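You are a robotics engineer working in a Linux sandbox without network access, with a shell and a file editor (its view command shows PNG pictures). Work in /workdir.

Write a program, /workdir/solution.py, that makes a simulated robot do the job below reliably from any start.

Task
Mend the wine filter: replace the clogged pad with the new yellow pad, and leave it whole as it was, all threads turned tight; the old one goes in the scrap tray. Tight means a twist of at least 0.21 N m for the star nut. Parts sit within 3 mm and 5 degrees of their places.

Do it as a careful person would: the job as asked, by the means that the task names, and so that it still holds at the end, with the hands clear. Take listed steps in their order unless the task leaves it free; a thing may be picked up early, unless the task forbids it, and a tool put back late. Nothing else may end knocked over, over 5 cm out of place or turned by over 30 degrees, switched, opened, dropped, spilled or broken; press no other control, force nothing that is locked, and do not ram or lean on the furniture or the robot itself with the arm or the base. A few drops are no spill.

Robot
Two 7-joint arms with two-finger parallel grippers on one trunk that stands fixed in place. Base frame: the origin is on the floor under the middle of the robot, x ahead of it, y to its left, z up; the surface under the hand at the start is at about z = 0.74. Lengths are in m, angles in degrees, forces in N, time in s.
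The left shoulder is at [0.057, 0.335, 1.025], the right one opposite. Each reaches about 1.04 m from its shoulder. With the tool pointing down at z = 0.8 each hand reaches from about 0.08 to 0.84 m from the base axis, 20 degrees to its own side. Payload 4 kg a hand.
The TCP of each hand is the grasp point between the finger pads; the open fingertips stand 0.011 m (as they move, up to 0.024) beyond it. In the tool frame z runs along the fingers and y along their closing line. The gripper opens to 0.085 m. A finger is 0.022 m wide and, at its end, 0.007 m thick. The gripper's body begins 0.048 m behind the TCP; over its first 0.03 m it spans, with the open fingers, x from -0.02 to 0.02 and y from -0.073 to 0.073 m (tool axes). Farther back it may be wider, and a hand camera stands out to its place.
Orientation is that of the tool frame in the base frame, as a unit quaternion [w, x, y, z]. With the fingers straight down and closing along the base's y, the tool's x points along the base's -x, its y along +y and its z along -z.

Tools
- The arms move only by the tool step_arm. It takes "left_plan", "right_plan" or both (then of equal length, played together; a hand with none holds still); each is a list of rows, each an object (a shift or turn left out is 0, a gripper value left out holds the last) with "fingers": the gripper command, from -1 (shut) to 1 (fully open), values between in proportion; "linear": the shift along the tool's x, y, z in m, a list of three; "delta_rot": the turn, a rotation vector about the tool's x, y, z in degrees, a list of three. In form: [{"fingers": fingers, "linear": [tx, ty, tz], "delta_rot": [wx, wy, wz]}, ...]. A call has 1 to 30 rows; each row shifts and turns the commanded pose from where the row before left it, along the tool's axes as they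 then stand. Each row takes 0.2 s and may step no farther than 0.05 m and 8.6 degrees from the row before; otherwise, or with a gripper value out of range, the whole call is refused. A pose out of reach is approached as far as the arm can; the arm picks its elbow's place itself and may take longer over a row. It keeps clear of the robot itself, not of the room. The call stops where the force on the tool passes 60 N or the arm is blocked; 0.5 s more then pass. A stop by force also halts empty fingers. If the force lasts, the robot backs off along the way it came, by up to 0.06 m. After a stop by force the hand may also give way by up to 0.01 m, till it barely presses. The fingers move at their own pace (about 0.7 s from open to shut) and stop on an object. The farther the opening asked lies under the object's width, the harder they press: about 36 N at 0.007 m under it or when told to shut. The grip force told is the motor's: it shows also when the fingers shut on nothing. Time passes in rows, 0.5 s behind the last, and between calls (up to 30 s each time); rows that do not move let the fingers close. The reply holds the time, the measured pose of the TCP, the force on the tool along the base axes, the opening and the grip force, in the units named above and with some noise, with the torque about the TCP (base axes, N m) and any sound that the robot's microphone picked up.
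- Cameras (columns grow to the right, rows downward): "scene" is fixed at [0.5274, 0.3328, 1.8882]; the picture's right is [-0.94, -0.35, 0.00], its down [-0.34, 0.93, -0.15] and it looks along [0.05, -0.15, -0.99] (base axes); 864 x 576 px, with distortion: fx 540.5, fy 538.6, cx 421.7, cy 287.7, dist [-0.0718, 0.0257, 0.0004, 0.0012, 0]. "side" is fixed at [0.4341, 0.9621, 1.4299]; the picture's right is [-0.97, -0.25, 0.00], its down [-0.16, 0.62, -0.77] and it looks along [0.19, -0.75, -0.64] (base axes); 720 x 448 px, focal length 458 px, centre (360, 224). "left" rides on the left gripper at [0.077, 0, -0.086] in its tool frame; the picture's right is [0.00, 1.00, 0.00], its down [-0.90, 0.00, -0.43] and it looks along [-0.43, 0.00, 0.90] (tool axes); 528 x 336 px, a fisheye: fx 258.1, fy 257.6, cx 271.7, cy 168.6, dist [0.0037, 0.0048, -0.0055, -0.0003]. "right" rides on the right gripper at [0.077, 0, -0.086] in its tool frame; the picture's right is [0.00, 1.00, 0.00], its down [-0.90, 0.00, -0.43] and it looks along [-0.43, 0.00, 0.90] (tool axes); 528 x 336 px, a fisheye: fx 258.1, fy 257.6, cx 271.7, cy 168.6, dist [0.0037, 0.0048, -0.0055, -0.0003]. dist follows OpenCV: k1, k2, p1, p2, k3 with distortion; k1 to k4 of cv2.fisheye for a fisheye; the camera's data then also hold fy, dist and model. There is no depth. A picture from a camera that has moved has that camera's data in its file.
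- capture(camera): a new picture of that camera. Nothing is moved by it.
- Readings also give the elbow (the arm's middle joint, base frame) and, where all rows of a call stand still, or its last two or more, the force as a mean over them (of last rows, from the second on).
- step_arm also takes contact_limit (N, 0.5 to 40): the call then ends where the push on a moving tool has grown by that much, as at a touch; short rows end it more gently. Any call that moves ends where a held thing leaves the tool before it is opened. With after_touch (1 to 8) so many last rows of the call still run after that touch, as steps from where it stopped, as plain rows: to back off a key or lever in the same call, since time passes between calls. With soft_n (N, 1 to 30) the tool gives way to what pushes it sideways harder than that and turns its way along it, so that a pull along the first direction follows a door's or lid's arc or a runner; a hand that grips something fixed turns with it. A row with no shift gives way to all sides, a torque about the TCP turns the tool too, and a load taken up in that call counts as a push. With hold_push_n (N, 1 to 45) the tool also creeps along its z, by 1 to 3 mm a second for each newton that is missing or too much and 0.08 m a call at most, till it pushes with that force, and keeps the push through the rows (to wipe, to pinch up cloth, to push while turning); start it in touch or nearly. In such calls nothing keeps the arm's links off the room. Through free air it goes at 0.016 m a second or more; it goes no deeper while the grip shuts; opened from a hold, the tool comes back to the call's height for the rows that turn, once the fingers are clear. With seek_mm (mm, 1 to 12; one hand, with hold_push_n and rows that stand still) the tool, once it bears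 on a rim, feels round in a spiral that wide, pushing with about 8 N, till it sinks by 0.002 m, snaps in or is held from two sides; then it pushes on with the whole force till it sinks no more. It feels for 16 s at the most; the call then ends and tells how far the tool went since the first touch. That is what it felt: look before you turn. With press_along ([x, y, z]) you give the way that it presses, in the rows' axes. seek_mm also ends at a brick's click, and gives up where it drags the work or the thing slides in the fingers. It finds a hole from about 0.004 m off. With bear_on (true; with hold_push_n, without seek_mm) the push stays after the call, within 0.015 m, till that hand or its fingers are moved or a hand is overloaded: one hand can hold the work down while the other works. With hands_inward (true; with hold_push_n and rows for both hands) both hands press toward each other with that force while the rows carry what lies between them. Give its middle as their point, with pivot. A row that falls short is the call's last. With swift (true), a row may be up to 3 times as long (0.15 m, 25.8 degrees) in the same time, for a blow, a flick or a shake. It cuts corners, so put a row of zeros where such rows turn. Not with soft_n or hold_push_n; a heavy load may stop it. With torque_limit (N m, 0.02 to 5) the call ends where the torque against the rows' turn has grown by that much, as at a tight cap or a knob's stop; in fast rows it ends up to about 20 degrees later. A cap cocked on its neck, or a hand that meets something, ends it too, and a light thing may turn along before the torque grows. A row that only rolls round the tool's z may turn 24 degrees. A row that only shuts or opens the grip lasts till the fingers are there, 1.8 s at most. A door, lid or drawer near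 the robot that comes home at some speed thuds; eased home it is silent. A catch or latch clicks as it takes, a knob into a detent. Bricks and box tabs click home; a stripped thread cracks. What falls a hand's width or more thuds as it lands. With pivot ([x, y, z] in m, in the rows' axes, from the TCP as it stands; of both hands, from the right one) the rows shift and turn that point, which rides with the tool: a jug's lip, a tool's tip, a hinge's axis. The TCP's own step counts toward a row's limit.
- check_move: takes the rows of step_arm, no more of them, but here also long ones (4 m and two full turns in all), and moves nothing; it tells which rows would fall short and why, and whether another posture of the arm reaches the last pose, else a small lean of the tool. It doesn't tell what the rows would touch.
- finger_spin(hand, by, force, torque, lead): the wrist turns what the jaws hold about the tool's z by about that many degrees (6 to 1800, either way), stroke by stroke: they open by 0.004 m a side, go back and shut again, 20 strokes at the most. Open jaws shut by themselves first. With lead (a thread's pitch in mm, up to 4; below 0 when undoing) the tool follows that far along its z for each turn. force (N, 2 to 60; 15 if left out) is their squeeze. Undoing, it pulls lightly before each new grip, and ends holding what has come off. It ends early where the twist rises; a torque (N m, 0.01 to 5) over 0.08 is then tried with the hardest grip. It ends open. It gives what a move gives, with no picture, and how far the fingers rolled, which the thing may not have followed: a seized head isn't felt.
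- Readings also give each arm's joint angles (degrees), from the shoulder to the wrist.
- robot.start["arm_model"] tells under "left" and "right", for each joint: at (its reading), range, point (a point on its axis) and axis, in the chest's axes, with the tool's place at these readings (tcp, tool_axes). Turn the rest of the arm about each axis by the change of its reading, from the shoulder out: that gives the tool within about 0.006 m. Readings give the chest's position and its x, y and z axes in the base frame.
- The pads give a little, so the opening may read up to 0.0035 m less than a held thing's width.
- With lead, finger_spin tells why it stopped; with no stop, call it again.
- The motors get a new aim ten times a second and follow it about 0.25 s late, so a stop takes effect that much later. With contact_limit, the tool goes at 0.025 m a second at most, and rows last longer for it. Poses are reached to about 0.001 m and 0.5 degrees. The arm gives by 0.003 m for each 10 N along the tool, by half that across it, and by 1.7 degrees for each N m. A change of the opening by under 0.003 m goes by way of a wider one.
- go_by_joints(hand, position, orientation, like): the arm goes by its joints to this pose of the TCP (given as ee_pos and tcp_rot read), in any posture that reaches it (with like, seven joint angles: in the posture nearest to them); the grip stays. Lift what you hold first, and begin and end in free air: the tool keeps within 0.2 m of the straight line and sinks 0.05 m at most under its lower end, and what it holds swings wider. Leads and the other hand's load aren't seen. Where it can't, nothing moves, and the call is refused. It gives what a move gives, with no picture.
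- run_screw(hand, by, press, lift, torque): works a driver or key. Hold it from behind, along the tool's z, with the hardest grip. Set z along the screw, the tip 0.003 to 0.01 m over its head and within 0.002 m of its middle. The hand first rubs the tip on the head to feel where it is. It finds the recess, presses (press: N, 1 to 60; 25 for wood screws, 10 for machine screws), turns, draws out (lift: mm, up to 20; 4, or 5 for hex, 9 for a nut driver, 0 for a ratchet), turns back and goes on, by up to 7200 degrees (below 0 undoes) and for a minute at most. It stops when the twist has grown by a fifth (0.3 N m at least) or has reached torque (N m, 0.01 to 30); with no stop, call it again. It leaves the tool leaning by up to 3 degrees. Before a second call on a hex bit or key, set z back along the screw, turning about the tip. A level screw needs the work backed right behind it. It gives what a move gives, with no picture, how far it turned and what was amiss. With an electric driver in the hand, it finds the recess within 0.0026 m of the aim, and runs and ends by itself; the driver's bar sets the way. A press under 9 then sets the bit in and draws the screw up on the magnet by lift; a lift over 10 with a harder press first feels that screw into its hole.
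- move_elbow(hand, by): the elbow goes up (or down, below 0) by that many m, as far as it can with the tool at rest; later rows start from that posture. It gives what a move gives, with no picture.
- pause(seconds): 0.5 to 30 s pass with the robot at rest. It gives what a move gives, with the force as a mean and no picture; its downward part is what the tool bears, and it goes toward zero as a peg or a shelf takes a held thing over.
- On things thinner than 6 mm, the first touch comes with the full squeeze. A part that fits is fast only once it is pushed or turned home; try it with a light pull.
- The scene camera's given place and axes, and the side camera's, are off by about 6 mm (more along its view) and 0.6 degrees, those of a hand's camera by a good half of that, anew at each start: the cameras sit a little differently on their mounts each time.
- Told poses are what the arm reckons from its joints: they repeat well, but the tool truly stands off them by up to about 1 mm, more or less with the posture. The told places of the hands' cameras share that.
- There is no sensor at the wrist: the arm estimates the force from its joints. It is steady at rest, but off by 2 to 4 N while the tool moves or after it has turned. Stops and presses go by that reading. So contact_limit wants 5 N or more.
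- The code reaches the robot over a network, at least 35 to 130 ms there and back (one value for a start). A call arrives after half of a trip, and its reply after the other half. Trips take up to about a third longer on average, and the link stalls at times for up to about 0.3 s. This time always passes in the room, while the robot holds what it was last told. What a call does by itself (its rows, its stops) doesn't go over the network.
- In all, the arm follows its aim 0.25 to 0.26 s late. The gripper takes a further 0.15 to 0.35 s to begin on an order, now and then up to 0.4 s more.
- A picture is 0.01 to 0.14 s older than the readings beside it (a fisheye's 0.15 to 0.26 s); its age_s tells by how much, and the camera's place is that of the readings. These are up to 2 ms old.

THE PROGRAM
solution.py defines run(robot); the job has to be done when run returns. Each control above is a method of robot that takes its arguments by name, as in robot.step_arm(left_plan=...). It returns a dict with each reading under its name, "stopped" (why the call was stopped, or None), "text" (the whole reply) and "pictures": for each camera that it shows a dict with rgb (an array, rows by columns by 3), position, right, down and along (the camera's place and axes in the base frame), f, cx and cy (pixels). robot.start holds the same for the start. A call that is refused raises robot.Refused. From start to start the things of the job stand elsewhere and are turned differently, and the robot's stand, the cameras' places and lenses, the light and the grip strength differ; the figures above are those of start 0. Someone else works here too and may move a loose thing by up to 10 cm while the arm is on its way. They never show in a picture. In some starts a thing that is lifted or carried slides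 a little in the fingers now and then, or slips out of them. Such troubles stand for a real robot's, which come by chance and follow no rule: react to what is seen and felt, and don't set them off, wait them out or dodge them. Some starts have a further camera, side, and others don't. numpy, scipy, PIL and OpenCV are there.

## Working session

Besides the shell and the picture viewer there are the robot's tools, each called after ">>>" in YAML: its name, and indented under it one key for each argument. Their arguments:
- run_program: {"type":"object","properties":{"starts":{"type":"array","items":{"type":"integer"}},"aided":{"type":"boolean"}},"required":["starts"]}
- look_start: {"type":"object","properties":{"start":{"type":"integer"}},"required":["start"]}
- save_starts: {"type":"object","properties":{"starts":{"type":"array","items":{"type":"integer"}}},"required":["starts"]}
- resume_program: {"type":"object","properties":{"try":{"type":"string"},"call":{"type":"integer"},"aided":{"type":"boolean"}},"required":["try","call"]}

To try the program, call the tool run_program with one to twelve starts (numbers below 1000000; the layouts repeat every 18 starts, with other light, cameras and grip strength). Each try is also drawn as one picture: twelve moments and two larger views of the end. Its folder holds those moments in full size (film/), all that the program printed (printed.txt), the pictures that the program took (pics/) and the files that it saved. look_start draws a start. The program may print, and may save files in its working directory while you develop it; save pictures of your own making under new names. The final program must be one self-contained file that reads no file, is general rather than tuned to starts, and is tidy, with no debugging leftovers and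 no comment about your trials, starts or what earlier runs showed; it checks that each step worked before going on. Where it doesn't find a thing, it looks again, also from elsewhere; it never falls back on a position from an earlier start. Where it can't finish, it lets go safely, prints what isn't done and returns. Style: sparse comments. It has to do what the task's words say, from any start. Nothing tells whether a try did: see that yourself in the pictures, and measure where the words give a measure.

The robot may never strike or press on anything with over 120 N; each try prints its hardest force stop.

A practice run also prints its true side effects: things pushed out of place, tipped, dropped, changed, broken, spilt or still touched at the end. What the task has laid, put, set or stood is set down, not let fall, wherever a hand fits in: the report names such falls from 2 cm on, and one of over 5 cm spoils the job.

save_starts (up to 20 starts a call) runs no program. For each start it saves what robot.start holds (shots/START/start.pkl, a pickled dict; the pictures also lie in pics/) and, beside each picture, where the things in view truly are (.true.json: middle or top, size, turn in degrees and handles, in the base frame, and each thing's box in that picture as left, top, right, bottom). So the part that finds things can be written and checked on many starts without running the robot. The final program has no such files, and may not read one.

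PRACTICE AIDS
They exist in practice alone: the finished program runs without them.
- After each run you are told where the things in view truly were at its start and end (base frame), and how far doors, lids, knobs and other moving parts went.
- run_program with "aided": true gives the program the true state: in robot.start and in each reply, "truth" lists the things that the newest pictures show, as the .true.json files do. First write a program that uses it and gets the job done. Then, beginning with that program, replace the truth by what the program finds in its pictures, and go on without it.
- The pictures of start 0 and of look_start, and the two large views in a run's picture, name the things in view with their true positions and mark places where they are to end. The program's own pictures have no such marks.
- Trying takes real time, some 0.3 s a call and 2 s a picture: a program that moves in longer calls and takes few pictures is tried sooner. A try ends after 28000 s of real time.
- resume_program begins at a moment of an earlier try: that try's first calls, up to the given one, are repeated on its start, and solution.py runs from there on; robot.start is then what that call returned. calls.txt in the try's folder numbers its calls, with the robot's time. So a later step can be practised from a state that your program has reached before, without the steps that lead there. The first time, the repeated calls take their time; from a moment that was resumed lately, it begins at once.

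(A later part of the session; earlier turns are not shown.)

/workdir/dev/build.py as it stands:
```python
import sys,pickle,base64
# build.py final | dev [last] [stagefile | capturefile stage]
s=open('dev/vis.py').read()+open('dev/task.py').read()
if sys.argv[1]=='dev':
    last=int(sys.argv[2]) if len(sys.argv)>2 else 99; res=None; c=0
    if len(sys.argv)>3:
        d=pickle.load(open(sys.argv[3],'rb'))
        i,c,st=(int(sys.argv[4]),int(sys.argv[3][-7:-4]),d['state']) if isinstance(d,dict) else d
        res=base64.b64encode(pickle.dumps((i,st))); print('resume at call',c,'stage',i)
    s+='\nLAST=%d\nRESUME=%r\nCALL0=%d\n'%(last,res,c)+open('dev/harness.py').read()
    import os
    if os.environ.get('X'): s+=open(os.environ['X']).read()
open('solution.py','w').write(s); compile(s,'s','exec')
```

```bash
cd /workdir && python3 dev/build.py final && wc -l solution.py dev/vis.py dev/task.py && cat dev/task.py | head -520
```

```text
  1418 solution.py
   476 dev/vis.py
   942 dev/task.py
  2836 total


# ---------------------------------------------------------------- the hand

class Trouble(Exception):
    """The job cannot go on."""


class Slipped(Exception):
    """The held part has left its place in the fingers."""


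def tool_at(x, y, z, heading):
    return flat(x, y, z, heading) @ DOWN


def raised(pose, height):
    return shift(z=height) @ pose


def levelled(pose, z):
    return flat(*pose[:2, 3], z, yaw_of(pose))


def heading_of(tool):
    """The tool's yaw, counted within the range that the wrist turns through."""
    return (yaw_of(tool @ DOWN) + 20) % 360 - 20


def stretch(tool):
    """How far the wrist stands from the shoulder."""
    return np.linalg.norm(place(tool, [0, 0, -HAND_LENGTH]) - SHOULDER)


def gap(a, b):
    return np.linalg.norm(a[:2, 3] - b[:2, 3])


def hand_points(opening):
    """Points on the fingers, the gripper's body, the wrist and the camera, in the tool's axes."""
    inner, tip = opening / 2, fingertip(opening)
    levels = [(0.011, inner + 0.007, tip), (0.011, inner + 0.009, tip - 0.018), (0.016, inner + 0.03, tip - 0.04),
              (0.02, 0.073, -0.048), (0.045, 0.045, -0.1), (0.05, 0.05, -0.15), (0.055, 0.055, -0.21)]
    points = [(a * x, b * y, z) for x, y, z in levels for a in (-1, 0, 1) for b in (-1, 1)]
    points += [(a * x, 0, z) for x, _, z in levels[3:] for a in (-1, 1)]
    return np.array(points + [(x, y, z) for x, z in ((0.06, -0.093), (0.095, -0.077), (0.11, -0.11)) for y in (-0.025, 0.025)])


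class Hand:
    """One arm. `aim` is the commanded pose, `pose` the measured one."""

    def __init__(self, robot, side, reading):
        self.robot, self.side = robot, side
        self.note(reading)
        self.aim = self.pose

    def note(self, reply):
        w, x, y, z = reply[f"{self.side}_tcp_rot"]
        self.pose = shift(*reply[f"{self.side}_ee_pos"])
        self.pose[:3, :3] = Rotation.from_quat([x, y, z, w]).as_matrix()
        self.opening = reply[f"{self.side}_grip_width"]
        self.force = np.array(reply[f"{self.side}_force"])
        self.wrist = reply[f"{self.side}_joint angles"][6]
        self.text = reply.get("text", "")
        self.stopped = reply.get("stopped") or ""

    def plan(self, steps):
        rows = [{"linear": [float(v) for v in s[:3]], "delta_rot": [float(v) for v in s[3:]]} for s in steps]
        return {f"{self.side}_plan": rows}

    def play(self, steps, opening=None, **options):
        """Run shifts and turns in the tool's axes. True if they ran to their end."""
        for first in range(0, len(steps), 30):
            plan, start = self.plan(steps[first:first + 30]), self.aim
            if opening is not None:
                plan[f"{self.side}_plan"][0]["fingers"] = 2 * opening / MAX_OPENING - 1
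            self.note(self.robot.step_arm(**plan, **options))
            for step in steps[first:first + 30]:
                self.aim = self.aim @ nudge(step)
            if "row's line" in self.stopped:
                way = self.aim[:3, 3] - start[:3, 3]
                self.aim = shift(*(way * (way @ (self.pose - self.aim)[:3, 3]) / (way @ way + 1e-12))) @ self.aim
            elif self.stopped or "out of reach" in self.text:
                self.aim = self.pose
            else:
                continue
            return False
        return True

    def route(self, waypoints, pace=0.04):
        here, steps = self.aim, []
        middle = 135 - self.wrist
        heading = middle + wrap(heading_of(here) - middle)
        for target in waypoints:
            goal = heading + wrap(heading_of(target) - heading)
            if abs(goal - heading) > 10:
                goal = heading_of(target)
            ends = [np.r_[pose[:3, 3], between(turn(z=yaw), pose @ DOWN)[3:], yaw]
                    for pose, yaw in ((here, heading), (target, goal))]
            change = ends[1] - ends[0]
            count = int(max(np.linalg.norm(change[:3]) / pace, np.abs(change[3:]).sum() / 8.4)) + 1
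            for values in np.linspace(*ends, count + 1)[1:]:
                pose = flat(*values[:3], values[6]) @ turn(*values[3:6]) @ DOWN
                steps.append(between(here, pose))
                here = pose
            heading = goal
        return steps

    def move(self, *waypoints, pace=0.04, **options):
        return self.play(self.route(waypoints, pace), **options)

    def settle(self, target, **options):
        """Move, then take up what the joints' friction has left over. True if the tool is there."""
        for _ in range(3):
            self.move(target, **options)
            options = {}
            error = between(target, self.pose)
            if np.linalg.norm(error[:2]) < 0.0007 and abs(error[2]) < 0.0015 and np.abs(error[3:]).max() < 0.4:
                break
            self.aim = self.aim @ nudge(0.6 * between(self.aim, self.pose))
        return np.linalg.norm(error[:3]) < 0.0025 and np.abs(error[3:]).max() < 1.5

    def lower(self, target, pace=0.005):
        """Go on until something is touched, trying twice as the force reading is rough. Returns the way left."""
        for limit in (6, 7, 8):
            before = self.pose
            done = self.move(target, pace=pace, contact_limit=limit)
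            left = np.linalg.norm(between(self.pose, target)[:3])
            if done or left < 0.005 or np.linalg.norm(between(before, self.pose)[:3]) < 0.0015:
                break
        return 0 if done else left

    def slide(self, depth, pace=0.02, **options):
        count = int(abs(depth) / pace) + 1
        return self.play([[0, 0, depth / count, 0, 0, 0]] * count, **options)

    def roll(self, angle, depth=0.0, about=(0, 0)):
        count = int(abs(angle) / 24) + 1
        step = shift(*about, depth / count) @ turn(z=angle / count) @ np.linalg.inv(shift(*about))
        return self.play([np.r_[step[:3, 3], 0, 0, angle / count]] * count)

    def grip(self, opening):
        self.play([np.zeros(6)], opening=opening)

    def take_posture(self, target, joints):
        x, y, z, w = Rotation.from_matrix(target[:3, :3]).as_quat().tolist()
        self.note(self.robot.go_by_joints(hand=self.side, position=target[:3, 3].tolist(), orientation=[w, x, y, z],
                                          like=joints))
        self.aim = self.pose

    def rest(self):
        self.note(self.robot.pause(seconds=0.5))


# ---------------------------------------------------------------- the table and what is on it

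PLAY, SLIDE = 0.014, 0.04
STATIONS = [(0.58, 0.15, 180), (0.6, 0.47, 180), (0.55, -0.13, 170), (0.43, -0.1, 170), (0.43, 0.2, 180),
            (0.43, 0.5, 180), (0.68, 0.3, 180), (0.45, 0.05, 90), (0.5, 0.35, 250)]


class Bench:
    """Knows where the things are, looks for them and moves them about."""

    def __init__(self, robot):
        self.robot = robot
        self.hand = Hand(robot, "left", robot.start)
        picture = robot.start["pictures"]["left"]
        self.on_tool = np.linalg.inv(self.hand.pose) @ camera_pose(picture)
        self.mount = np.zeros(6)
        self.first_view = View(picture, self.on_tool, self.mount, self.hand.opening)
        self.where = {}
        self.stack = {CLOGGED, PLATE, WHITE, HEAD, *NUTS}
        self.held, self.in_hand, self.girth = None, None, 0
        self.doubt = 0  # how much lower than in_hand tells the held part may hang
        self.lost, self.view = None, self.first_view
        self.taken_from = {}
        self.flats = dict.fromkeys(NUTS, 0)

    # -------- room

    @staticmethod
    def on_filter(part, base):
        return base @ shift(part.stud if part.small else 0, 0, part.seat)

    def things(self, but=()):
        poses = dict(self.where)
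        if BASE in poses:
            poses.update({part: self.on_filter(part, poses[BASE]) for part in self.stack})
        return [(shape, pose) for shape, pose in poses.items() if shape is not self.held and shape not in but]

    def clearance(self, points, but=()):
        """The least distance of these points from any known thing, or from the back of the work area."""
        least = min(0.05, WORK_AREA[1, 0] - np.max(points[:, 0] - 0.4 * (points[:, 2] - TABLE)))
        for shape, pose in self.things(but):
            local = place(np.linalg.inv(pose), points)
            local[:, :2] = np.abs(local[:, :2])
            for box in shape.boxes:
                beyond = local - box
                depth = np.minimum(beyond.max(axis=1), 0)
                least = min(least, np.min(np.linalg.norm(beyond.clip(0), axis=1) + depth))
        return least

    def support(self, pose, but):
        """The height of the surface under a small thing."""
        height = TABLE
        for shape, other in self.things(but):
            local = np.abs(place(np.linalg.inv(other), pose[:3, 3]))
            for x, y, top in shape.boxes[:1 if shape in (BOARD, TRAY, BASE) else 2]:
                if local[0] < x and local[1] < y and not shape.small:
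                    height = max(height, other[2, 3] + (TRAY_FLOOR if shape is TRAY else top))
        return height

    def awkwardness(self, tool, heading=110, part=None, width=None):
        """How badly a tool pose suits the arm, and the fingers if they are to take a part there."""
        crowded = 0
        if part is not None:
            points = hand_points((width or part.width) + PLAY)[0 if part.small else 6:]
            crowded = max(0, 0.004 - self.clearance(place(tool, points), [part]))
        return (abs(heading_of(tool) - heading) / 4000 + 5 * max(0, stretch(tool) - REACH + 0.01)
                + 20 * crowded + 0.2 * (abs(heading_of(tool) - 160) > 140))

    def facing(self, pose, hold, period=180, heading=110, part=None):
        """Of a symmetric thing's equal poses, the one that suits the arm best for this hold."""
        twins = [pose @ turn(z=angle) for angle in range(0, 360, period)]
        return min(twins, key=lambda twin: self.awkwardness(twin @ hold, heading, part))

    def free_spots(self, part, wish):
        """Bare places on the table for a part that lies like `wish`, the nearest first."""
        def box(shape, pose, margin):
            size = 2 * np.abs(shape.outline).max(axis=0) + 2 * margin
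            return tuple(1000 * pose[:2, 3]), tuple(1000 * size), yaw_of(pose)

        taken = [box(shape, pose, 0.03 if shape.small or shape is BASE else 0.005) for shape, pose in self.things([part])]
        front = WORK_AREA[0, 0] + 0.04 + np.abs(place(turn(z=yaw_of(wish)), part.rim(0))[:, 0]).max()
        spots = [flat(x, y, TABLE, yaw_of(wish)) for x in np.arange(front, 0.64, 0.01) for y in np.arange(-0.2, 0.6, 0.01)]
        for spot in sorted(spots, key=lambda spot: gap(spot, wish)):
            mine = box(part, spot, 0.022)
            if not any(cv2.rotatedRectangleIntersection(mine, other)[0] for other in taken):
                yield spot

    def free_rails(self, part):
        """The places on the board's rails for a clean pad, whose ears are easy to take there."""
        for side in (1, -1) if part in (WHITE, YELLOW) and BOARD in self.where else ():
            rails = self.facing(self.where[BOARD] @ shift(0, side * 0.06, RAIL_TOP), part.hold)
            if stretch(rails @ part.hold) < REACH and self.clearance(place(rails, part.rim(0)), [part, BOARD]) > 0.004:
                yield rails

    # -------- looking

    def look(self):
        """A picture from where the hand is. It also tells how the held part lies in the fingers."""
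        self.hand.rest()
        self.check_grip()
        picture = self.robot.capture(camera="left")["pictures"]["left"]
        view = View(picture, self.on_tool, self.mount, self.hand.opening, self.first_view.table_tint)
        if self.held:
            self.refit(view)
            view = view.without([(self.held, view.tool @ self.in_hand)])
        self.view = view
        return view

    def check_grip(self):
        hand, part = self.hand, self.held
        if part and hand.opening < self.girth - 0.0065:
            hand.grip(0)
            self.girth, self.doubt = hand.opening, SLIDE
            if hand.opening < 0.003:
                self.where[part] = levelled(hand.pose @ self.in_hand, TABLE)
                self.lost, self.held = part, None
            raise Slipped(f"the {part.name} has slipped")

    def refit(self, view):
        part, fits = self.held, []
        slides = (0, 0.005, 0.012, 0.02, 0.03, 0.04) if part is HEAD else (0, 0.005)
        spread = [0.0006, 0.0006, 0.003, 1, 1, 1] if part.small else [0.005, 0.005, 0.004, 3, 3, 3]
        for swing, slide in itertools.product((0, 6, -6, 14, -14, 25, -25), slides):
            change = shift(z=0.015) @ turn(y=swing) @ shift(z=slide - 0.015)
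            fits.append(Fit(part, view, view.tool @ change @ self.in_hand, spread))
            if fits[-1].good and fits[-1].share > 0.85:
                break
        fit = max(fits, key=lambda f: f.good * f.count * f.share)
        self.doubt = 0 if fit.good else SLIDE
        if fit.good:
            self.in_hand = np.linalg.inv(view.tool) @ fit.pose

    def sits_well(self):
        part = self.held
        error = between(part.hold, np.linalg.inv(self.in_hand))
        aside, swing = (0.003, 3) if part.small else (0.008, 5 if part is HEAD else 15)
        return (not self.doubt and np.abs(error[:2]).max() < aside and abs(error[2]) < 0.008
                and np.linalg.norm(error[3:5]) < swing)

    def fit(self, shape, view, guess, spread, **options):
        if shape is BASE:
            view = view.without([(part, self.on_filter(part, guess)) for part in self.stack])
        return Fit(shape, view, guess, spread, **options)

    def postures(self, shape, view, guess):
        """Fits of the ways in which a thing may have come to lie at about this place."""
        lying = LYING if self.mount.any() else LEVEL
        if shape.small:
            spot = centred(shape, view, levelled(guess, self.support(guess, NUTS)))
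            upright, inverted, toppled = (
                [Fit(shape, view, spot @ turn(z=yaw) @ rest, lying, reaches=(9, 6, 4, 2)) for yaw in range(0, period, 30)]
                for rest, period in ((Nut.UPRIGHT, 60), (Nut.UPSIDE_DOWN, 60), (Nut.ON_SIDE, 360)))
            return toppled + ([fit for fit in inverted if bore_contrast(view, fit.pose) > 0.1] or upright)
        if not isinstance(shape, Part):
            first = self.fit(shape, view, guess, lying, reaches=(14, 8, 5))
            return [self.fit(shape, view, first.pose, lying)]
        fits = [Fit(shape, view, guess, LOOSE, reaches=(12, 8, 5, 3, 2))]
        for x, y in ((0, 15), (0, -15), (15, 0), (-15, 0)) * int(fits[0].share < 0.8):
            fits.append(Fit(shape, view, guess @ turn(x, y), LOOSE, reaches=(12, 8, 5, 3, 2)))
        return fits

    def spot(self, shape, view, near=None, share=0):
        """The pose of a thing in a view, or None. It is sought where it last was, then all round."""
        fits = []
        if shape.small and TRAY in self.where:
            view = view.without([(TRAY, self.where[TRAY])])
        if near is not None:
            loose = not shape.small and tilt_of(near) > 1
            fits.append(self.fit(shape, view, near, LOOSE if loose else LYING if self.mount.any() else LEVEL))
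            unmoved = shape.small and tilt_of(near) < 5 and gap(fits[0].pose, near) < 0.003
            if fits[0].good and (fits[0].share > 0.8 or unmoved or shape in self.stack) and shape is not self.lost:
                return fits[0].pose
            if shape in self.stack:
                return None
        height = view.pose[2, 3] - TABLE
        centre = place(view.pose, [0, 0, 0.9 * height])
        levels = (RAIL_TOP, 0, 0.05) if isinstance(shape, Part) and not shape.small else (0,)
        guesses = [guess for z in levels for guess in search(shape, view, shift(*centre[:2], TABLE + z), 0.1 + height,
                                                             count=6 if shape.small else 2)]
        guesses += [shift(*place(near, [0, 0, 0.013])[:2])] if shape.small and near is not None else []
        for guess in guesses:
            if self.plausible(shape, guess):
                fits += self.postures(shape, view, guess)
        fits = [f for f in fits if f.good and f.share > share and f.visible > 0.3 and self.plausible(shape, f.pose)]
        if not fits:
            return None
        pose = max(fits, key=lambda f: f.share ** 2 * f.visible + 0.02 * (tilt_of(f.pose) < 5)).pose
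        return self.rested(shape, view, pose) if isinstance(shape, Part) and not shape.small else pose

    def plausible(self, shape, pose):
        """On the table, and not another thing that looks alike."""
        alike = NUTS + [HEAD] if shape.small else [HEAD, WHITE] if shape in (HEAD, WHITE) else []
        others = [other for thing, other in self.things([shape]) if thing in alike and (shape.small or thing not in self.stack)]
        return (np.all((WORK_AREA[0] < pose[:2, 3]) & (pose[:2, 3] < WORK_AREA[1]))
                and all(gap(pose, other) > 0.022 for other in others))

    def rested(self, shape, view, pose):
        """The pose put on the surface that bears the part, where it lies flat."""
        if tilt_of(pose) < 4:
            heights = TABLE + np.array([0, TRAY_FLOOR, BOARD.top, RAIL_TOP])
            height = heights[np.abs(heights - pose[2, 3]).argmin()]
            fit = Fit(shape, view, levelled(pose, height))
            if abs(height - pose[2, 3]) < 0.006 and fit.good:
                return fit.pose
        return pose

    def survey(self, shape):
        """Look round the table for a thing. A poor match counts only if no view shows a good one."""
        last = self.where.pop(shape, shift(0.58, 0.15))
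        nearby = [(np.clip(last[0, 3], 0.4, 0.68), last[1, 3], np.clip(heading_of(self.hand.aim), 60, 240))]
        views = []

        def sightings():
            for x, y, heading in nearby + sorted(STATIONS, key=lambda s: gap(shift(*s[:2]), last)):
                self.travel(tool_at(x, y, 0.99, heading))
                views.append(self.look())
                yield self.spot(shape, views[-1], share=0.75)
            yield from (self.spot(shape, view) for view in views)

        for pose in sightings():
            if pose is not None:
                self.where[shape] = pose if shape.small else nearest_twin(pose, last)
                return self.where[shape]
        raise Trouble(f"the {shape.name} cannot be found")

    def locate(self, shape, stand):
        """Look at a thing from the tool pose `stand(its pose)`, until it is seen where it is expected."""
        if shape is self.lost:
            self.survey(shape)
        for _ in range(6):
            if shape not in self.where:
                self.survey(shape)
            expected = self.where[shape]
            self.travel(stand(expected))
            pose = self.spot(shape, self.look(), expected)
            if pose is None:
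                pose = self.survey(shape)
            self.where[shape] = nearest_twin(pose, expected) if not shape.small else pose
            if gap(pose, expected) < 0.015:
                self.lost = None if shape is self.lost else self.lost
                return self.where[shape]
        raise Trouble(f"the {shape.name} cannot be made out")

    def over_filter(self, base):
        return self.facing(levelled(base, TABLE), DOWN, heading=heading_of(self.hand.aim)) @ shift(z=0.21) @ DOWN

    def over_board(self, board):
        return self.facing(board, DOWN, heading=90) @ shift(0.03, 0, 0.22) @ DOWN

    def beside_tray(self, tray):
        return tool_at(tray[0, 3] - 0.05, tray[1, 3] + (0.32 if self.held else 0.18), TABLE + 0.24, 180)

    # -------- moving

    def way_to(self, target):
        """Waypoints that lead over the top of what is on the table."""
        hand = self.hand
        points = hand_points(hand.opening)
        if self.held:
            points = np.r_[points, place(shift(z=self.doubt) @ self.in_hand, np.r_[self.held.rim(0)[::3], [[0, 0, 0]]])]
        margin = min(0.012, *(self.clearance(place(pose, points)) for pose in (hand.aim, target))) - 0.002

        def clear(waypoints):
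            poses = itertools.accumulate(map(nudge, hand.route(waypoints, pace=0.015)), np.matmul)
            return all(self.clearance(place(hand.aim @ pose, points)) >= margin for pose in poses)

        near = gap(hand.aim, target) < 0.05 and np.abs(between(hand.aim, target)[3:]).max() < 35
        for floor in ([0] if near else []) + list(TABLE + np.arange(0.09, 0.18, 0.012)):
            lifts = [floor - place(pose, points)[:, 2].min() for pose in (hand.aim, target)]
            waypoints = [raised(pose, lift) for pose, lift in zip((hand.aim, target), lifts) if lift > 0.002] + [target]
            if clear(waypoints):
                break
        return waypoints

    def travel(self, target, **options):
        while stretch(target) > REACH:
            inward = SHOULDER[:2] - target[:2, 3]
            target = shift(*(0.004 * inward / np.linalg.norm(inward))) @ target
        for _ in range(3):
            arrived = self.hand.move(*self.way_to(target), **options)
            self.check_grip()
            if arrived or np.linalg.norm(between(self.hand.pose, target)[:3]) < 0.005:
                return
        raise Trouble("the hand cannot get where it is needed")

    def take(self, part, pose, tool, width=None):
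        """Close the fingers on a part at this tool pose and lift it clear. False if that has failed."""
        hand = self.hand
        width = width or part.width
        opening = width + PLAY
        above = tool @ shift(z=-0.045 if part is HEAD else -0.03)
        self.travel(above, opening=opening)
        if hand.settle(above) and hand.lower(tool) < 0.006:
            if hand.stopped:
                hand.move(raised(hand.aim, 0.0015))
            hand.grip(0)
            if abs(hand.opening - width) < 0.007:
                self.held, self.in_hand, self.girth = part, np.linalg.inv(hand.pose) @ pose, hand.opening
                if part in self.stack:
                    self.stack.remove(part)
                    self.taken_from.setdefault(part, pose)
                lift = 0.025
                if gap(pose, self.where.get(BASE, pose)) < part.radius + STUD_X:
                    lift = max(lift, TABLE + STUD_TOP + 0.012 - place(pose, part.rim(0))[:, 2].min())
                hand.move(raised(hand.aim, lift), pace=0.008)
                self.look()
                return True
            hand.grip(opening)
        hand.move(above)
        return False

    def pick(self, part, side=None):
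        def grasped(pose):
            if side is not None:
                return nearest_twin(pose, side)
            return self.facing(pose, part.hold, part.period, part=part)

        def stand(pose):
            if part.small:
                spot = shift(*place(pose, [0, 0, 0.013])) @ turn(z=yaw_of(pose)) @ shift(z=-0.013)
                return raised(self.facing(spot, part.hold, 60, part=part) @ part.hold, 0.06)
            return raised(grasped(pose) @ part.hold, 0.085) @ shift(x=0.025)

        for _ in range(9 if part.small else 5):
            if part in self.stack:
                seat = self.on_filter(part, self.where[BASE])
                self.travel(stand(seat))
                pose = self.spot(part, self.look(), seat)
                if pose is None:
                    self.seated(part)
                    continue
            else:
                pose = self.locate(part, stand)
            if part.small and tilt_of(pose) > 45:
                self.turn_over(part, pose)
                continue
            pose = grasped(pose)
            if self.take(part, pose, pose @ part.hold):
                return
            side = None
        raise Trouble(f"the {part.name} cannot be picked up")

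    def seated(self, part):
        """Measure the filter from above, and tell whether a part lies in its place there."""
        self.stack.add(part)
        self.where[part] = seat = self.on_filter(part, self.locate(BASE, self.over_filter))
        fit = Fit(part, self.view, seat, LOOSE)
        error = np.abs(between(seat, fit.pose))
        if fit.good and error[:2].max() < 0.004 and error[2] < 0.005 and error[3:].max() < 3:
            return True
        self.stack.remove(part)
        self.lost = part
        return False

    def release(self):
        part = self.held
        self.where[part] = self.hand.pose @ self.in_hand
        self.hand.grip(self.hand.opening + 0.013)
        self.held = None
        self.hand.slide(-0.045)

    def set_down(self, goal):
        """Lay the held part at a pose."""
        part = self.held
        self.travel(raised(goal, 0.03 + self.doubt) @ np.linalg.inv(self.in_hand))
        self.look()
```

```bash
cd /workdir && sed -n 520,942p dev/task.py
```

```text
        self.look()
        tool = goal @ np.linalg.inv(self.in_hand)
        left = self.hand.lower(raised(tool, -0.003))
        self.check_grip()
        if left > 0.008 and not self.hand.stopped:
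            raise Trouble(f"the {part.name} cannot be laid down")
        if left > 0.012 or self.doubt:
            self.lost = part
        self.release()
        self.where[part] = shift(*(self.where[part] - goal)[:2, 3]) @ goal

    def turn_over(self, nut, pose):
        """Give a toppled nut a quarter turn: take it with the hand leaning one way, leave it leaning the other."""
        def grasp(pose, heading, lean):
            knob = place(pose, [0, 0, Nut.KNOB_MIDDLE])
            depth = min(0.013, knob[2] - self.support(pose, NUTS) - 0.0015) * np.sqrt(0.5)
            corner = shift(np.sign(lean) * (0.011 - depth), 0, depth - fingertip(0.03))
            return tool_at(*knob, heading) @ turn(y=lean) @ corner

        def roomy(tool):
            wrist = place(tool, [0, 0, -HAND_LENGTH])
            return (stretch(tool) < REACH - 0.02 and wrist[0] > 0.24 and 20 < heading_of(tool) < 280
                    and min(self.clearance(place(tool @ shift(z=z), hand_points(0.046)), [nut]) for z in (0, -0.04)) > 0.004)

        def turns(pose):
            """Grasps of the nut, each with the pose that the quarter turn leaves it in."""
            if tilt_of(pose) > 135:
                options = [(yaw_of(pose) + k, lean) for k in range(0, 360, 60) for lean in (45, -45)]
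            else:
                yaw = np.degrees(np.arctan2(pose[1, 2], pose[0, 2]))
                options = [(yaw, 45), (yaw + 180, -45)]
            for heading, lean in options:
                tool = grasp(pose, heading, lean)
                knob = tool_at(*place(pose, [0, 0, Nut.KNOB_MIDDLE]), heading)
                turned = knob @ turn(y=-2 * lean) @ np.linalg.inv(knob) @ pose
                height = TABLE + (0.0145 if tilt_of(pose) > 135 else 0)
                yield tool, raised(turned, height - turned[2, 3])

        def landing(tool, pose, turned):
            spots = [shift(*turned[:2, 3])] * int(self.support(turned, NUTS) == TABLE)
            for spot in spots + list(itertools.islice(self.free_spots(nut, shift(*pose[:2, 3])), 0, 600, 12)):
                for yaw in (0, 45, -45, 90, -90, 135, -135, 180):
                    goal = spot @ turn(z=yaw) @ shift(*-turned[:2, 3]) @ turned
                    if roomy(goal @ np.linalg.inv(pose) @ tool):
                        return goal

        for tool, turned in turns(pose):
            goal = landing(tool, pose, turned) if roomy(tool) else None
            if goal is not None:
                if self.take(nut, pose, tool, 0.032):
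                    self.set_down(goal)
                return
        # No room for the leaning hand: carry the nut, as it lies, to where there is.
        tool, width = min(self.grasps_from_above(pose), key=lambda g: self.awkwardness(g[0], 110, nut, g[1]) - g[1])
        on_table = raised(pose, TABLE - self.support(pose, NUTS))
        for spot in itertools.islice(self.free_spots(nut, shift(*pose[:2, 3])), 0, None, 8):
            for yaw in range(0, 360, 30):
                goal = shift(*spot[:2, 3]) @ turn(z=yaw) @ shift(*-pose[:2, 3]) @ on_table
                if roomy(goal @ np.linalg.inv(pose) @ tool) and any(
                        roomy(leaning) and roomy(turned @ np.linalg.inv(goal) @ leaning) for leaning, turned in turns(goal)):
                    if self.take(nut, pose, tool, width):
                        self.set_down(goal)
                    return
        raise Trouble(f"there is no room to stand the {nut.name} up")

    def grasps_from_above(self, pose):
        """The tool poses at which a toppled nut can be taken, each with its width there."""
        if tilt_of(pose) > 135:
            ways = [(0.013, yaw_of(pose) + k, 0.0285) for k in range(0, 360, 60)]
        else:
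            yaw = np.degrees(np.arctan2(pose[1, 2], pose[0, 2]))
            ways = [(along, yaw + angle + back, width) for back in (0, 180)
                    for along, angle, width in ((Nut.KNOB_MIDDLE, 0, 0.033), (0.013, 90, 0.026), (0, 0, 0.0175))]
        height = self.support(pose, NUTS) + 0.027
        return [(tool_at(*place(pose, [0, 0, along])[:2], height, heading), width) for along, heading, width in ways]

    def put_aside(self, part, goal, side=None):
        """Take a part, if it is not yet held, and lay it at the pose that `goal()` gives."""
        if self.held is not part:
            self.pick(part, None if part is self.lost else side)
        self.set_down(goal())

    def park(self, part):
        def on_table():
            here = self.hand.aim @ self.in_hand
            wish = flat(here[0, 3] - 0.03, here[1, 3], TABLE, yaw_of(here) if part.small else 90)
            for spot in self.free_spots(part, wish):
                spot = self.facing(spot, part.hold, part.period, part=part)
                tool = spot @ part.hold
                if stretch(tool) < REACH - 0.02 and self.clearance(place(tool, hand_points(0.06)), [part]) > 0.012:
                    yield spot

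        def goal():
            choices = [on_table(), self.free_rails(part)]
            for spot in itertools.chain(*(choices if self.doubt else choices[::-1])):
                return spot
            raise Trouble(f"there is no room for the {part.name}")

        self.put_aside(part, goal, side=next(self.free_rails(part), None))


# ---------------------------------------------------------------- the job

STROKE = 300
THREAD = 2175  # degrees from where a nut's thread takes to where the nut bears
NUT_OPEN, NUT_FIRM, NUT_LIGHT = 0.041, 0.02, 0.024
POSTURE = [-15, 19, -35, 82, 11, 84, 70]
DITHER = np.r_[np.zeros((2, 3)), ring(0.0012, 0, [0, 180, 90, 270]), ring(0.0022, 0, range(45, 405, 60))]


class Job(Bench):
    def get_ready(self):
        right = Hand(self.robot, "right", self.robot.start)
        right.move(tool_at(0.36, -0.52, 1.08, 0))
        self.hand.take_posture(tool_at(0.45, 0.28, 1.1, 90), POSTURE)
        self.take_stock([BASE])
        self.measure_filter()
        self.take_stock([TRAY, BOARD, YELLOW])
        self.locate(TRAY, self.beside_tray)
        self.find_yellow_pad()

    def measure_filter(self):
        for _ in range(3):
            base = self.facing(levelled(self.locate(BASE, self.over_filter), TABLE), DOWN, heading=90)
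            views = []
            for angle, height, x, y in ((0, 0.19, -0.03, 0.02), (-70, 0.175, -0.04, 0), (90, 0.175, -0.04, -0.02),
                                        (170, 0.19, -0.03, 0)):
                self.travel(base @ flat(0, 0, height, angle) @ DOWN @ shift(x, y))
                views.append(self.look())
            fits = [self.fit(BASE, view, base, LEVEL) for view in views]
            if all(fit.share > 0.6 for fit in fits):
                mount, base, scatter = calibrate(views, [fit.pose for fit in fits])
                if scatter < 0.4:
                    self.mount, self.where[BASE] = mount, base
                    self.first_view.remount(mount)
                    return
        raise Trouble("the filter cannot be measured")

    def take_stock(self, shapes):
        for shape in shapes:
            pose = self.spot(shape, self.first_view)
            if pose is not None:
                self.where[shape] = pose

    def find_yellow_pad(self):
        self.locate(BOARD, self.over_board)
        pad = self.spot(YELLOW, self.view, self.where.get(YELLOW))
        self.where[YELLOW] = pad if pad is not None else self.locate(YELLOW, self.over_board)

    def over_stud(self, nut, base, height, heading):
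        return tool_at(*self.on_filter(nut, base)[:2, 3], TABLE + height, heading)

    def grasp_on_stud(self, nut, heading, squeeze, wind_up=False):
        """Close the fingers on the flats of a nut that is screwed on. Returns the filter's pose."""
        hand = self.hand
        level = nut.seat + nut.hold[2, 3]
        for _ in range(4):
            base = self.locate(BASE, self.over_filter)
            square = heading + wrap(yaw_of(base) + self.flats[nut] - heading, 60)
            self.travel(self.over_stud(nut, base, level + 0.04, square), opening=0.045)
            if wind_up:
                square -= 60 * ((170 - hand.wrist) // 70)
                hand.roll(heading_of(hand.aim) - square)
            hand.settle(self.over_stud(nut, base, level + 0.03, square))
            if hand.lower(self.over_stud(nut, base, level, square)) < 0.004:
                hand.settle(self.over_stud(nut, base, level, square))
                hand.grip(squeeze)
                if hand.opening > nut.width - 0.002:
                    return base
                hand.grip(0.045)
            hand.slide(-0.04)
        raise Trouble(f"the fingers do not get round the {nut.name}")

    def unscrew(self, nut):
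        hand = self.hand
        self.grasp_on_stud(nut, 80, NUT_FIRM, wind_up=True)
        level = nut.seat + nut.hold[2, 3]
        for turned in range(STROKE, 13 * STROKE, STROKE):
            rise = PITCH * STROKE / 360 * (turned < THREAD + STROKE)
            hand.roll(-STROKE, -rise)
            level += rise
            if turned > THREAD and self.pulls_off():
                break
            hand.grip(NUT_OPEN)
            hand.roll(STROKE, hand.pose[2, 3] - TABLE - level)
            hand.grip(NUT_FIRM)
        else:
            raise Trouble(f"the {nut.name} does not come off")
        self.held, self.in_hand, self.girth = nut, np.linalg.inv(nut.hold), nut.width
        self.stack.discard(nut)
        hand.slide(-0.008, pace=0.006)
        self.look()

    def pulls_off(self):
        """Pull lightly on the nut in the fingers. If its thread holds it, go back."""
        hand, start = self.hand, self.hand.pose
        hand.slide(-0.01, pace=0.001, contact_limit=7)
        if hand.pose[2, 3] - start[2, 3] > 0.005:
            return True
        hand.move(raised(hand.aim, start[2, 3] - hand.aim[2, 3]))
        return False

    def take_nut_off(self, nut):
        if nut in self.stack:
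            self.unscrew(nut)
        self.park(nut)

    def park_white_pad(self):
        if not self.held:
            self.find_yellow_pad()
        self.park(WHITE)

    def scrap_clogged_pad(self):
        def goal():
            tray = self.facing(self.locate(TRAY, self.beside_tray), CLOGGED.hold)
            spots = [tray @ shift(x, y, TRAY_FLOOR) for x in (0, 0.008) for y in (0, -0.01, 0.01)]
            return min(spots, key=lambda spot: max(REACH - 0.01, stretch(spot @ CLOGGED.hold)))

        for _ in range(3):
            self.put_aside(CLOGGED, goal)
            pad = self.locate(CLOGGED, self.beside_tray)
            rim = place(np.linalg.inv(self.locate(TRAY, self.beside_tray)) @ pad, CLOGGED.rim(0))
            if np.all(np.abs(rim) < TRAY.boxes[0]):
                return
        raise Trouble("the clogged pad does not go into the tray")

    def bring(self, part, stand):
        """Carry a part to the filter and return the filter's pose. A part that has slid is laid down and taken anew."""
        for last_try in (False, False, True):
            if self.held is not part:
                self.pick(part, self.where.get(part) if part in self.taken_from and part is not self.lost else None)
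            if last_try or self.sits_well():
                measured = self.where[BASE]
                change = np.abs(between(measured, self.locate(BASE, stand)))
                # Past a large part the filter is seen less exactly: that view counts only if the filter has moved.
                if not part.small and change[:2].max() < 0.0035 and change[5] < 1.6:
                    self.where[BASE] = measured
                if last_try or self.sits_well():
                    return self.where[BASE]
            self.park(part)

    def fit_on_studs(self, part):
        hand = self.hand

        def tool_for(base, height):
            pose = self.facing(base, part.hold, heading=heading_of(hand.aim))
            if part in self.taken_from and gap(base, self.taken_from[part]) < 0.02:
                pose = nearest_twin(base, self.taken_from[part])
            return pose @ shift(z=height) @ np.linalg.inv(self.in_hand)

        def stand(base):
            """The held part hides what is right under it."""
            tool = tool_for(base, STUD_TOP + 0.015)
            if part is HEAD:
                return tool @ shift(x=-0.01)
            return min((tool @ shift(0.02, y) for y in (0.085, -0.085)), key=stretch)

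        for offset in DITHER:
            base = self.bring(part, stand) @ shift(*offset)
            self.travel(tool_for(base, STUD_TOP + 0.013))
            hand.settle(tool_for(base, STUD_TOP + 0.004))
            hand.move(raised(hand.aim, -0.013), pace=0.003, contact_limit=7)
            self.look()
            pose = hand.pose @ self.in_hand
            holes = [[STUD_X, 0, 0], [-STUD_X, 0, 0]]
            on_studs = np.abs(np.abs(place(np.linalg.inv(base) @ pose, holes)[:, :2]) - [STUD_X, 0]).max() < 0.005
            if not on_studs or place(pose, holes)[:, 2].max() > TABLE + STUD_TOP - 0.004:
                hand.move(raised(hand.aim, 0.025), pace=0.008)
                continue
            hand.lower(raised(hand.aim, TABLE + part.seat - 0.002 - pose[2, 3]))
            self.release()
            if self.seated(part):
                return
        raise Trouble(f"the {part.name} does not go onto the studs")

    def fit_yellow_pad(self):
        if not self.held:
            self.locate(BASE, self.over_filter)
        self.fit_on_studs(YELLOW)

    def start_thread(self, nut):
        """Set a nut on its stud and give it a first stroke, until the thread holds it. Returns the filter's pose."""
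        hand = self.hand

        def tool_for(height, heading):
            return self.over_stud(nut, shift(*offset) @ base, height, heading) @ shift(*-self.in_hand[:3, 3])

        for offset in DITHER:
            base = self.bring(nut, self.over_filter)
            self.travel(tool_for(STUD_TOP + 0.012, 250))
            hand.roll(-160 - hand.wrist)
            self.look()
            heading = heading_of(hand.aim)
            hand.settle(tool_for(STUD_TOP + 0.004, heading))
            hand.lower(tool_for(STUD_TOP - 0.007, heading), pace=0.002)
            self.check_grip()
            if (hand.pose @ self.in_hand)[2, 3] < TABLE + STUD_TOP - 0.001:
                hand.roll(STROKE, PITCH * STROKE / 360, about=self.in_hand[:2, 3])
                if not self.pulls_off():
                    self.held = None
                    self.stack.add(nut)
                    return base
            hand.slide(-0.015)
        raise Trouble(f"the thread of the {nut.name} does not take")

    def screw_on(self, nut):
        """Run a nut down till it is about to bear."""
        hand = self.hand
        base = self.start_thread(nut)
        turned = STROKE
        while turned + 60 < THREAD:
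            stroke = min(STROKE, (THREAD - turned) // 60 * 60)
            level = nut.seat + nut.hold[2, 3] + PITCH * (THREAD - turned) / 360
            hand.grip(NUT_OPEN)
            hand.move(self.over_stud(nut, base, level, heading_of(hand.aim)))
            hand.roll(-stroke)
            hand.grip(NUT_LIGHT)
            if hand.opening < nut.width - 0.002:
                raise Trouble(f"the {nut.name} has left its stud")
            hand.roll(stroke, PITCH * stroke / 360)
            turned += stroke
        self.leave_nut(nut, base)

    def leave_nut(self, nut, base, lag=0):
        self.flats[nut] = heading_of(self.hand.aim) + lag - yaw_of(base)
        self.hand.grip(0.045)
        self.hand.slide(-0.04)

    def tighten(self, nut):
        """Turn a nut until its corners prise the lightly shut fingers apart, which takes some 0.5 N m.

        Returns how far the hand has turned, or None if the nut is still loose.
        """
        hand = self.hand
        base = self.grasp_on_stud(nut, 180, NUT_LIGHT)
        least = hand.opening
        for turned in range(6, 366, 6):
            hand.roll(6)
            least = min(least, hand.opening)
            if least < nut.width + 0.0015 and hand.opening > least + 0.0009:
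                break
            if turned % 120 == 0:
                hand.grip(NUT_OPEN)
                hand.roll(-120)
                hand.grip(NUT_LIGHT)
        else:
            turned = None
        self.leave_nut(nut, base, lag=4)
        return turned

    def tighten_nuts(self):
        """In turn, until tightening one has left the other tight."""
        before = None
        for nut in NUTS[::-1] * 5:
            turned = self.tighten(nut)
            if before and turned and turned <= 18:
                return
            before = turned
        raise Trouble("the nuts do not get tight")

    def inspect(self):
        base = self.locate(BASE, self.over_filter)
        view = self.look()
        for part in (HEAD, *NUTS):
            seat = self.on_filter(part, base) @ turn(z=self.flats.get(part, 0))
            fit = Fit(part, view, seat)
            if not fit.good or gap(fit.pose, seat) > 0.003:
                raise Trouble(f"the {part.name} is not seen in its place")

    def withdraw(self):
        """Lay down what is still held, and take the hand out of the way."""
        hand = self.hand
        if self.held:
            with contextlib.suppress(Trouble, Slipped):
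                self.park(self.held)
        if self.held:
            hand.lower(raised(hand.aim, TABLE - hand.aim[2, 3]))
            self.held = None
        hand.grip(min(hand.opening + 0.013, MAX_OPENING))
        hand.move(raised(hand.aim, max(0, TABLE + 0.2 - hand.aim[2, 3])))
        self.travel(tool_at(0.45, 0.31, 1.08, heading_of(hand.aim)))

    def steps(self):
        return [
            ("measure the filter", self.get_ready),
            ("take off the first nut", lambda: self.take_nut_off(NUTS[0])),
            ("take off the second nut", lambda: self.take_nut_off(NUTS[1])),
            ("take off the head", lambda: self.park(HEAD)),
            ("take off the white pad", self.park_white_pad),
            ("take off the red plate", lambda: self.park(PLATE)),
            ("put the clogged pad in the scrap tray", self.scrap_clogged_pad),
            ("fit the yellow pad", self.fit_yellow_pad),
            ("fit the red plate", lambda: self.fit_on_studs(PLATE)),
            ("fit the white pad", lambda: self.fit_on_studs(WHITE)),
            ("fit the head", lambda: self.fit_on_studs(HEAD)),
            ("screw on the first nut", lambda: self.screw_on(NUTS[0])),
            ("screw on the second nut", lambda: self.screw_on(NUTS[1])),
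            ("tighten the nuts", self.tighten_nuts),
            ("check the filter", self.inspect),
        ]

    def carry_out(self, step):
        for _ in range(8):
            try:
                if self.held:
                    self.look()
                return step()
            except Slipped as slip:
                print(f"Starting the step again: {slip}.")
        raise Trouble("the part keeps slipping")


def run(robot):
    job = Job(robot)
    steps = job.steps()
    try:
        while steps:
            job.carry_out(steps[0][1])
            del steps[0]
        print("The filter is mended.")
    except (Trouble, robot.Refused) as trouble:
        print(f"Stopped, as {trouble}. Not done: {'; '.join(name for name, _ in steps)}.")
    job.withdraw()
```

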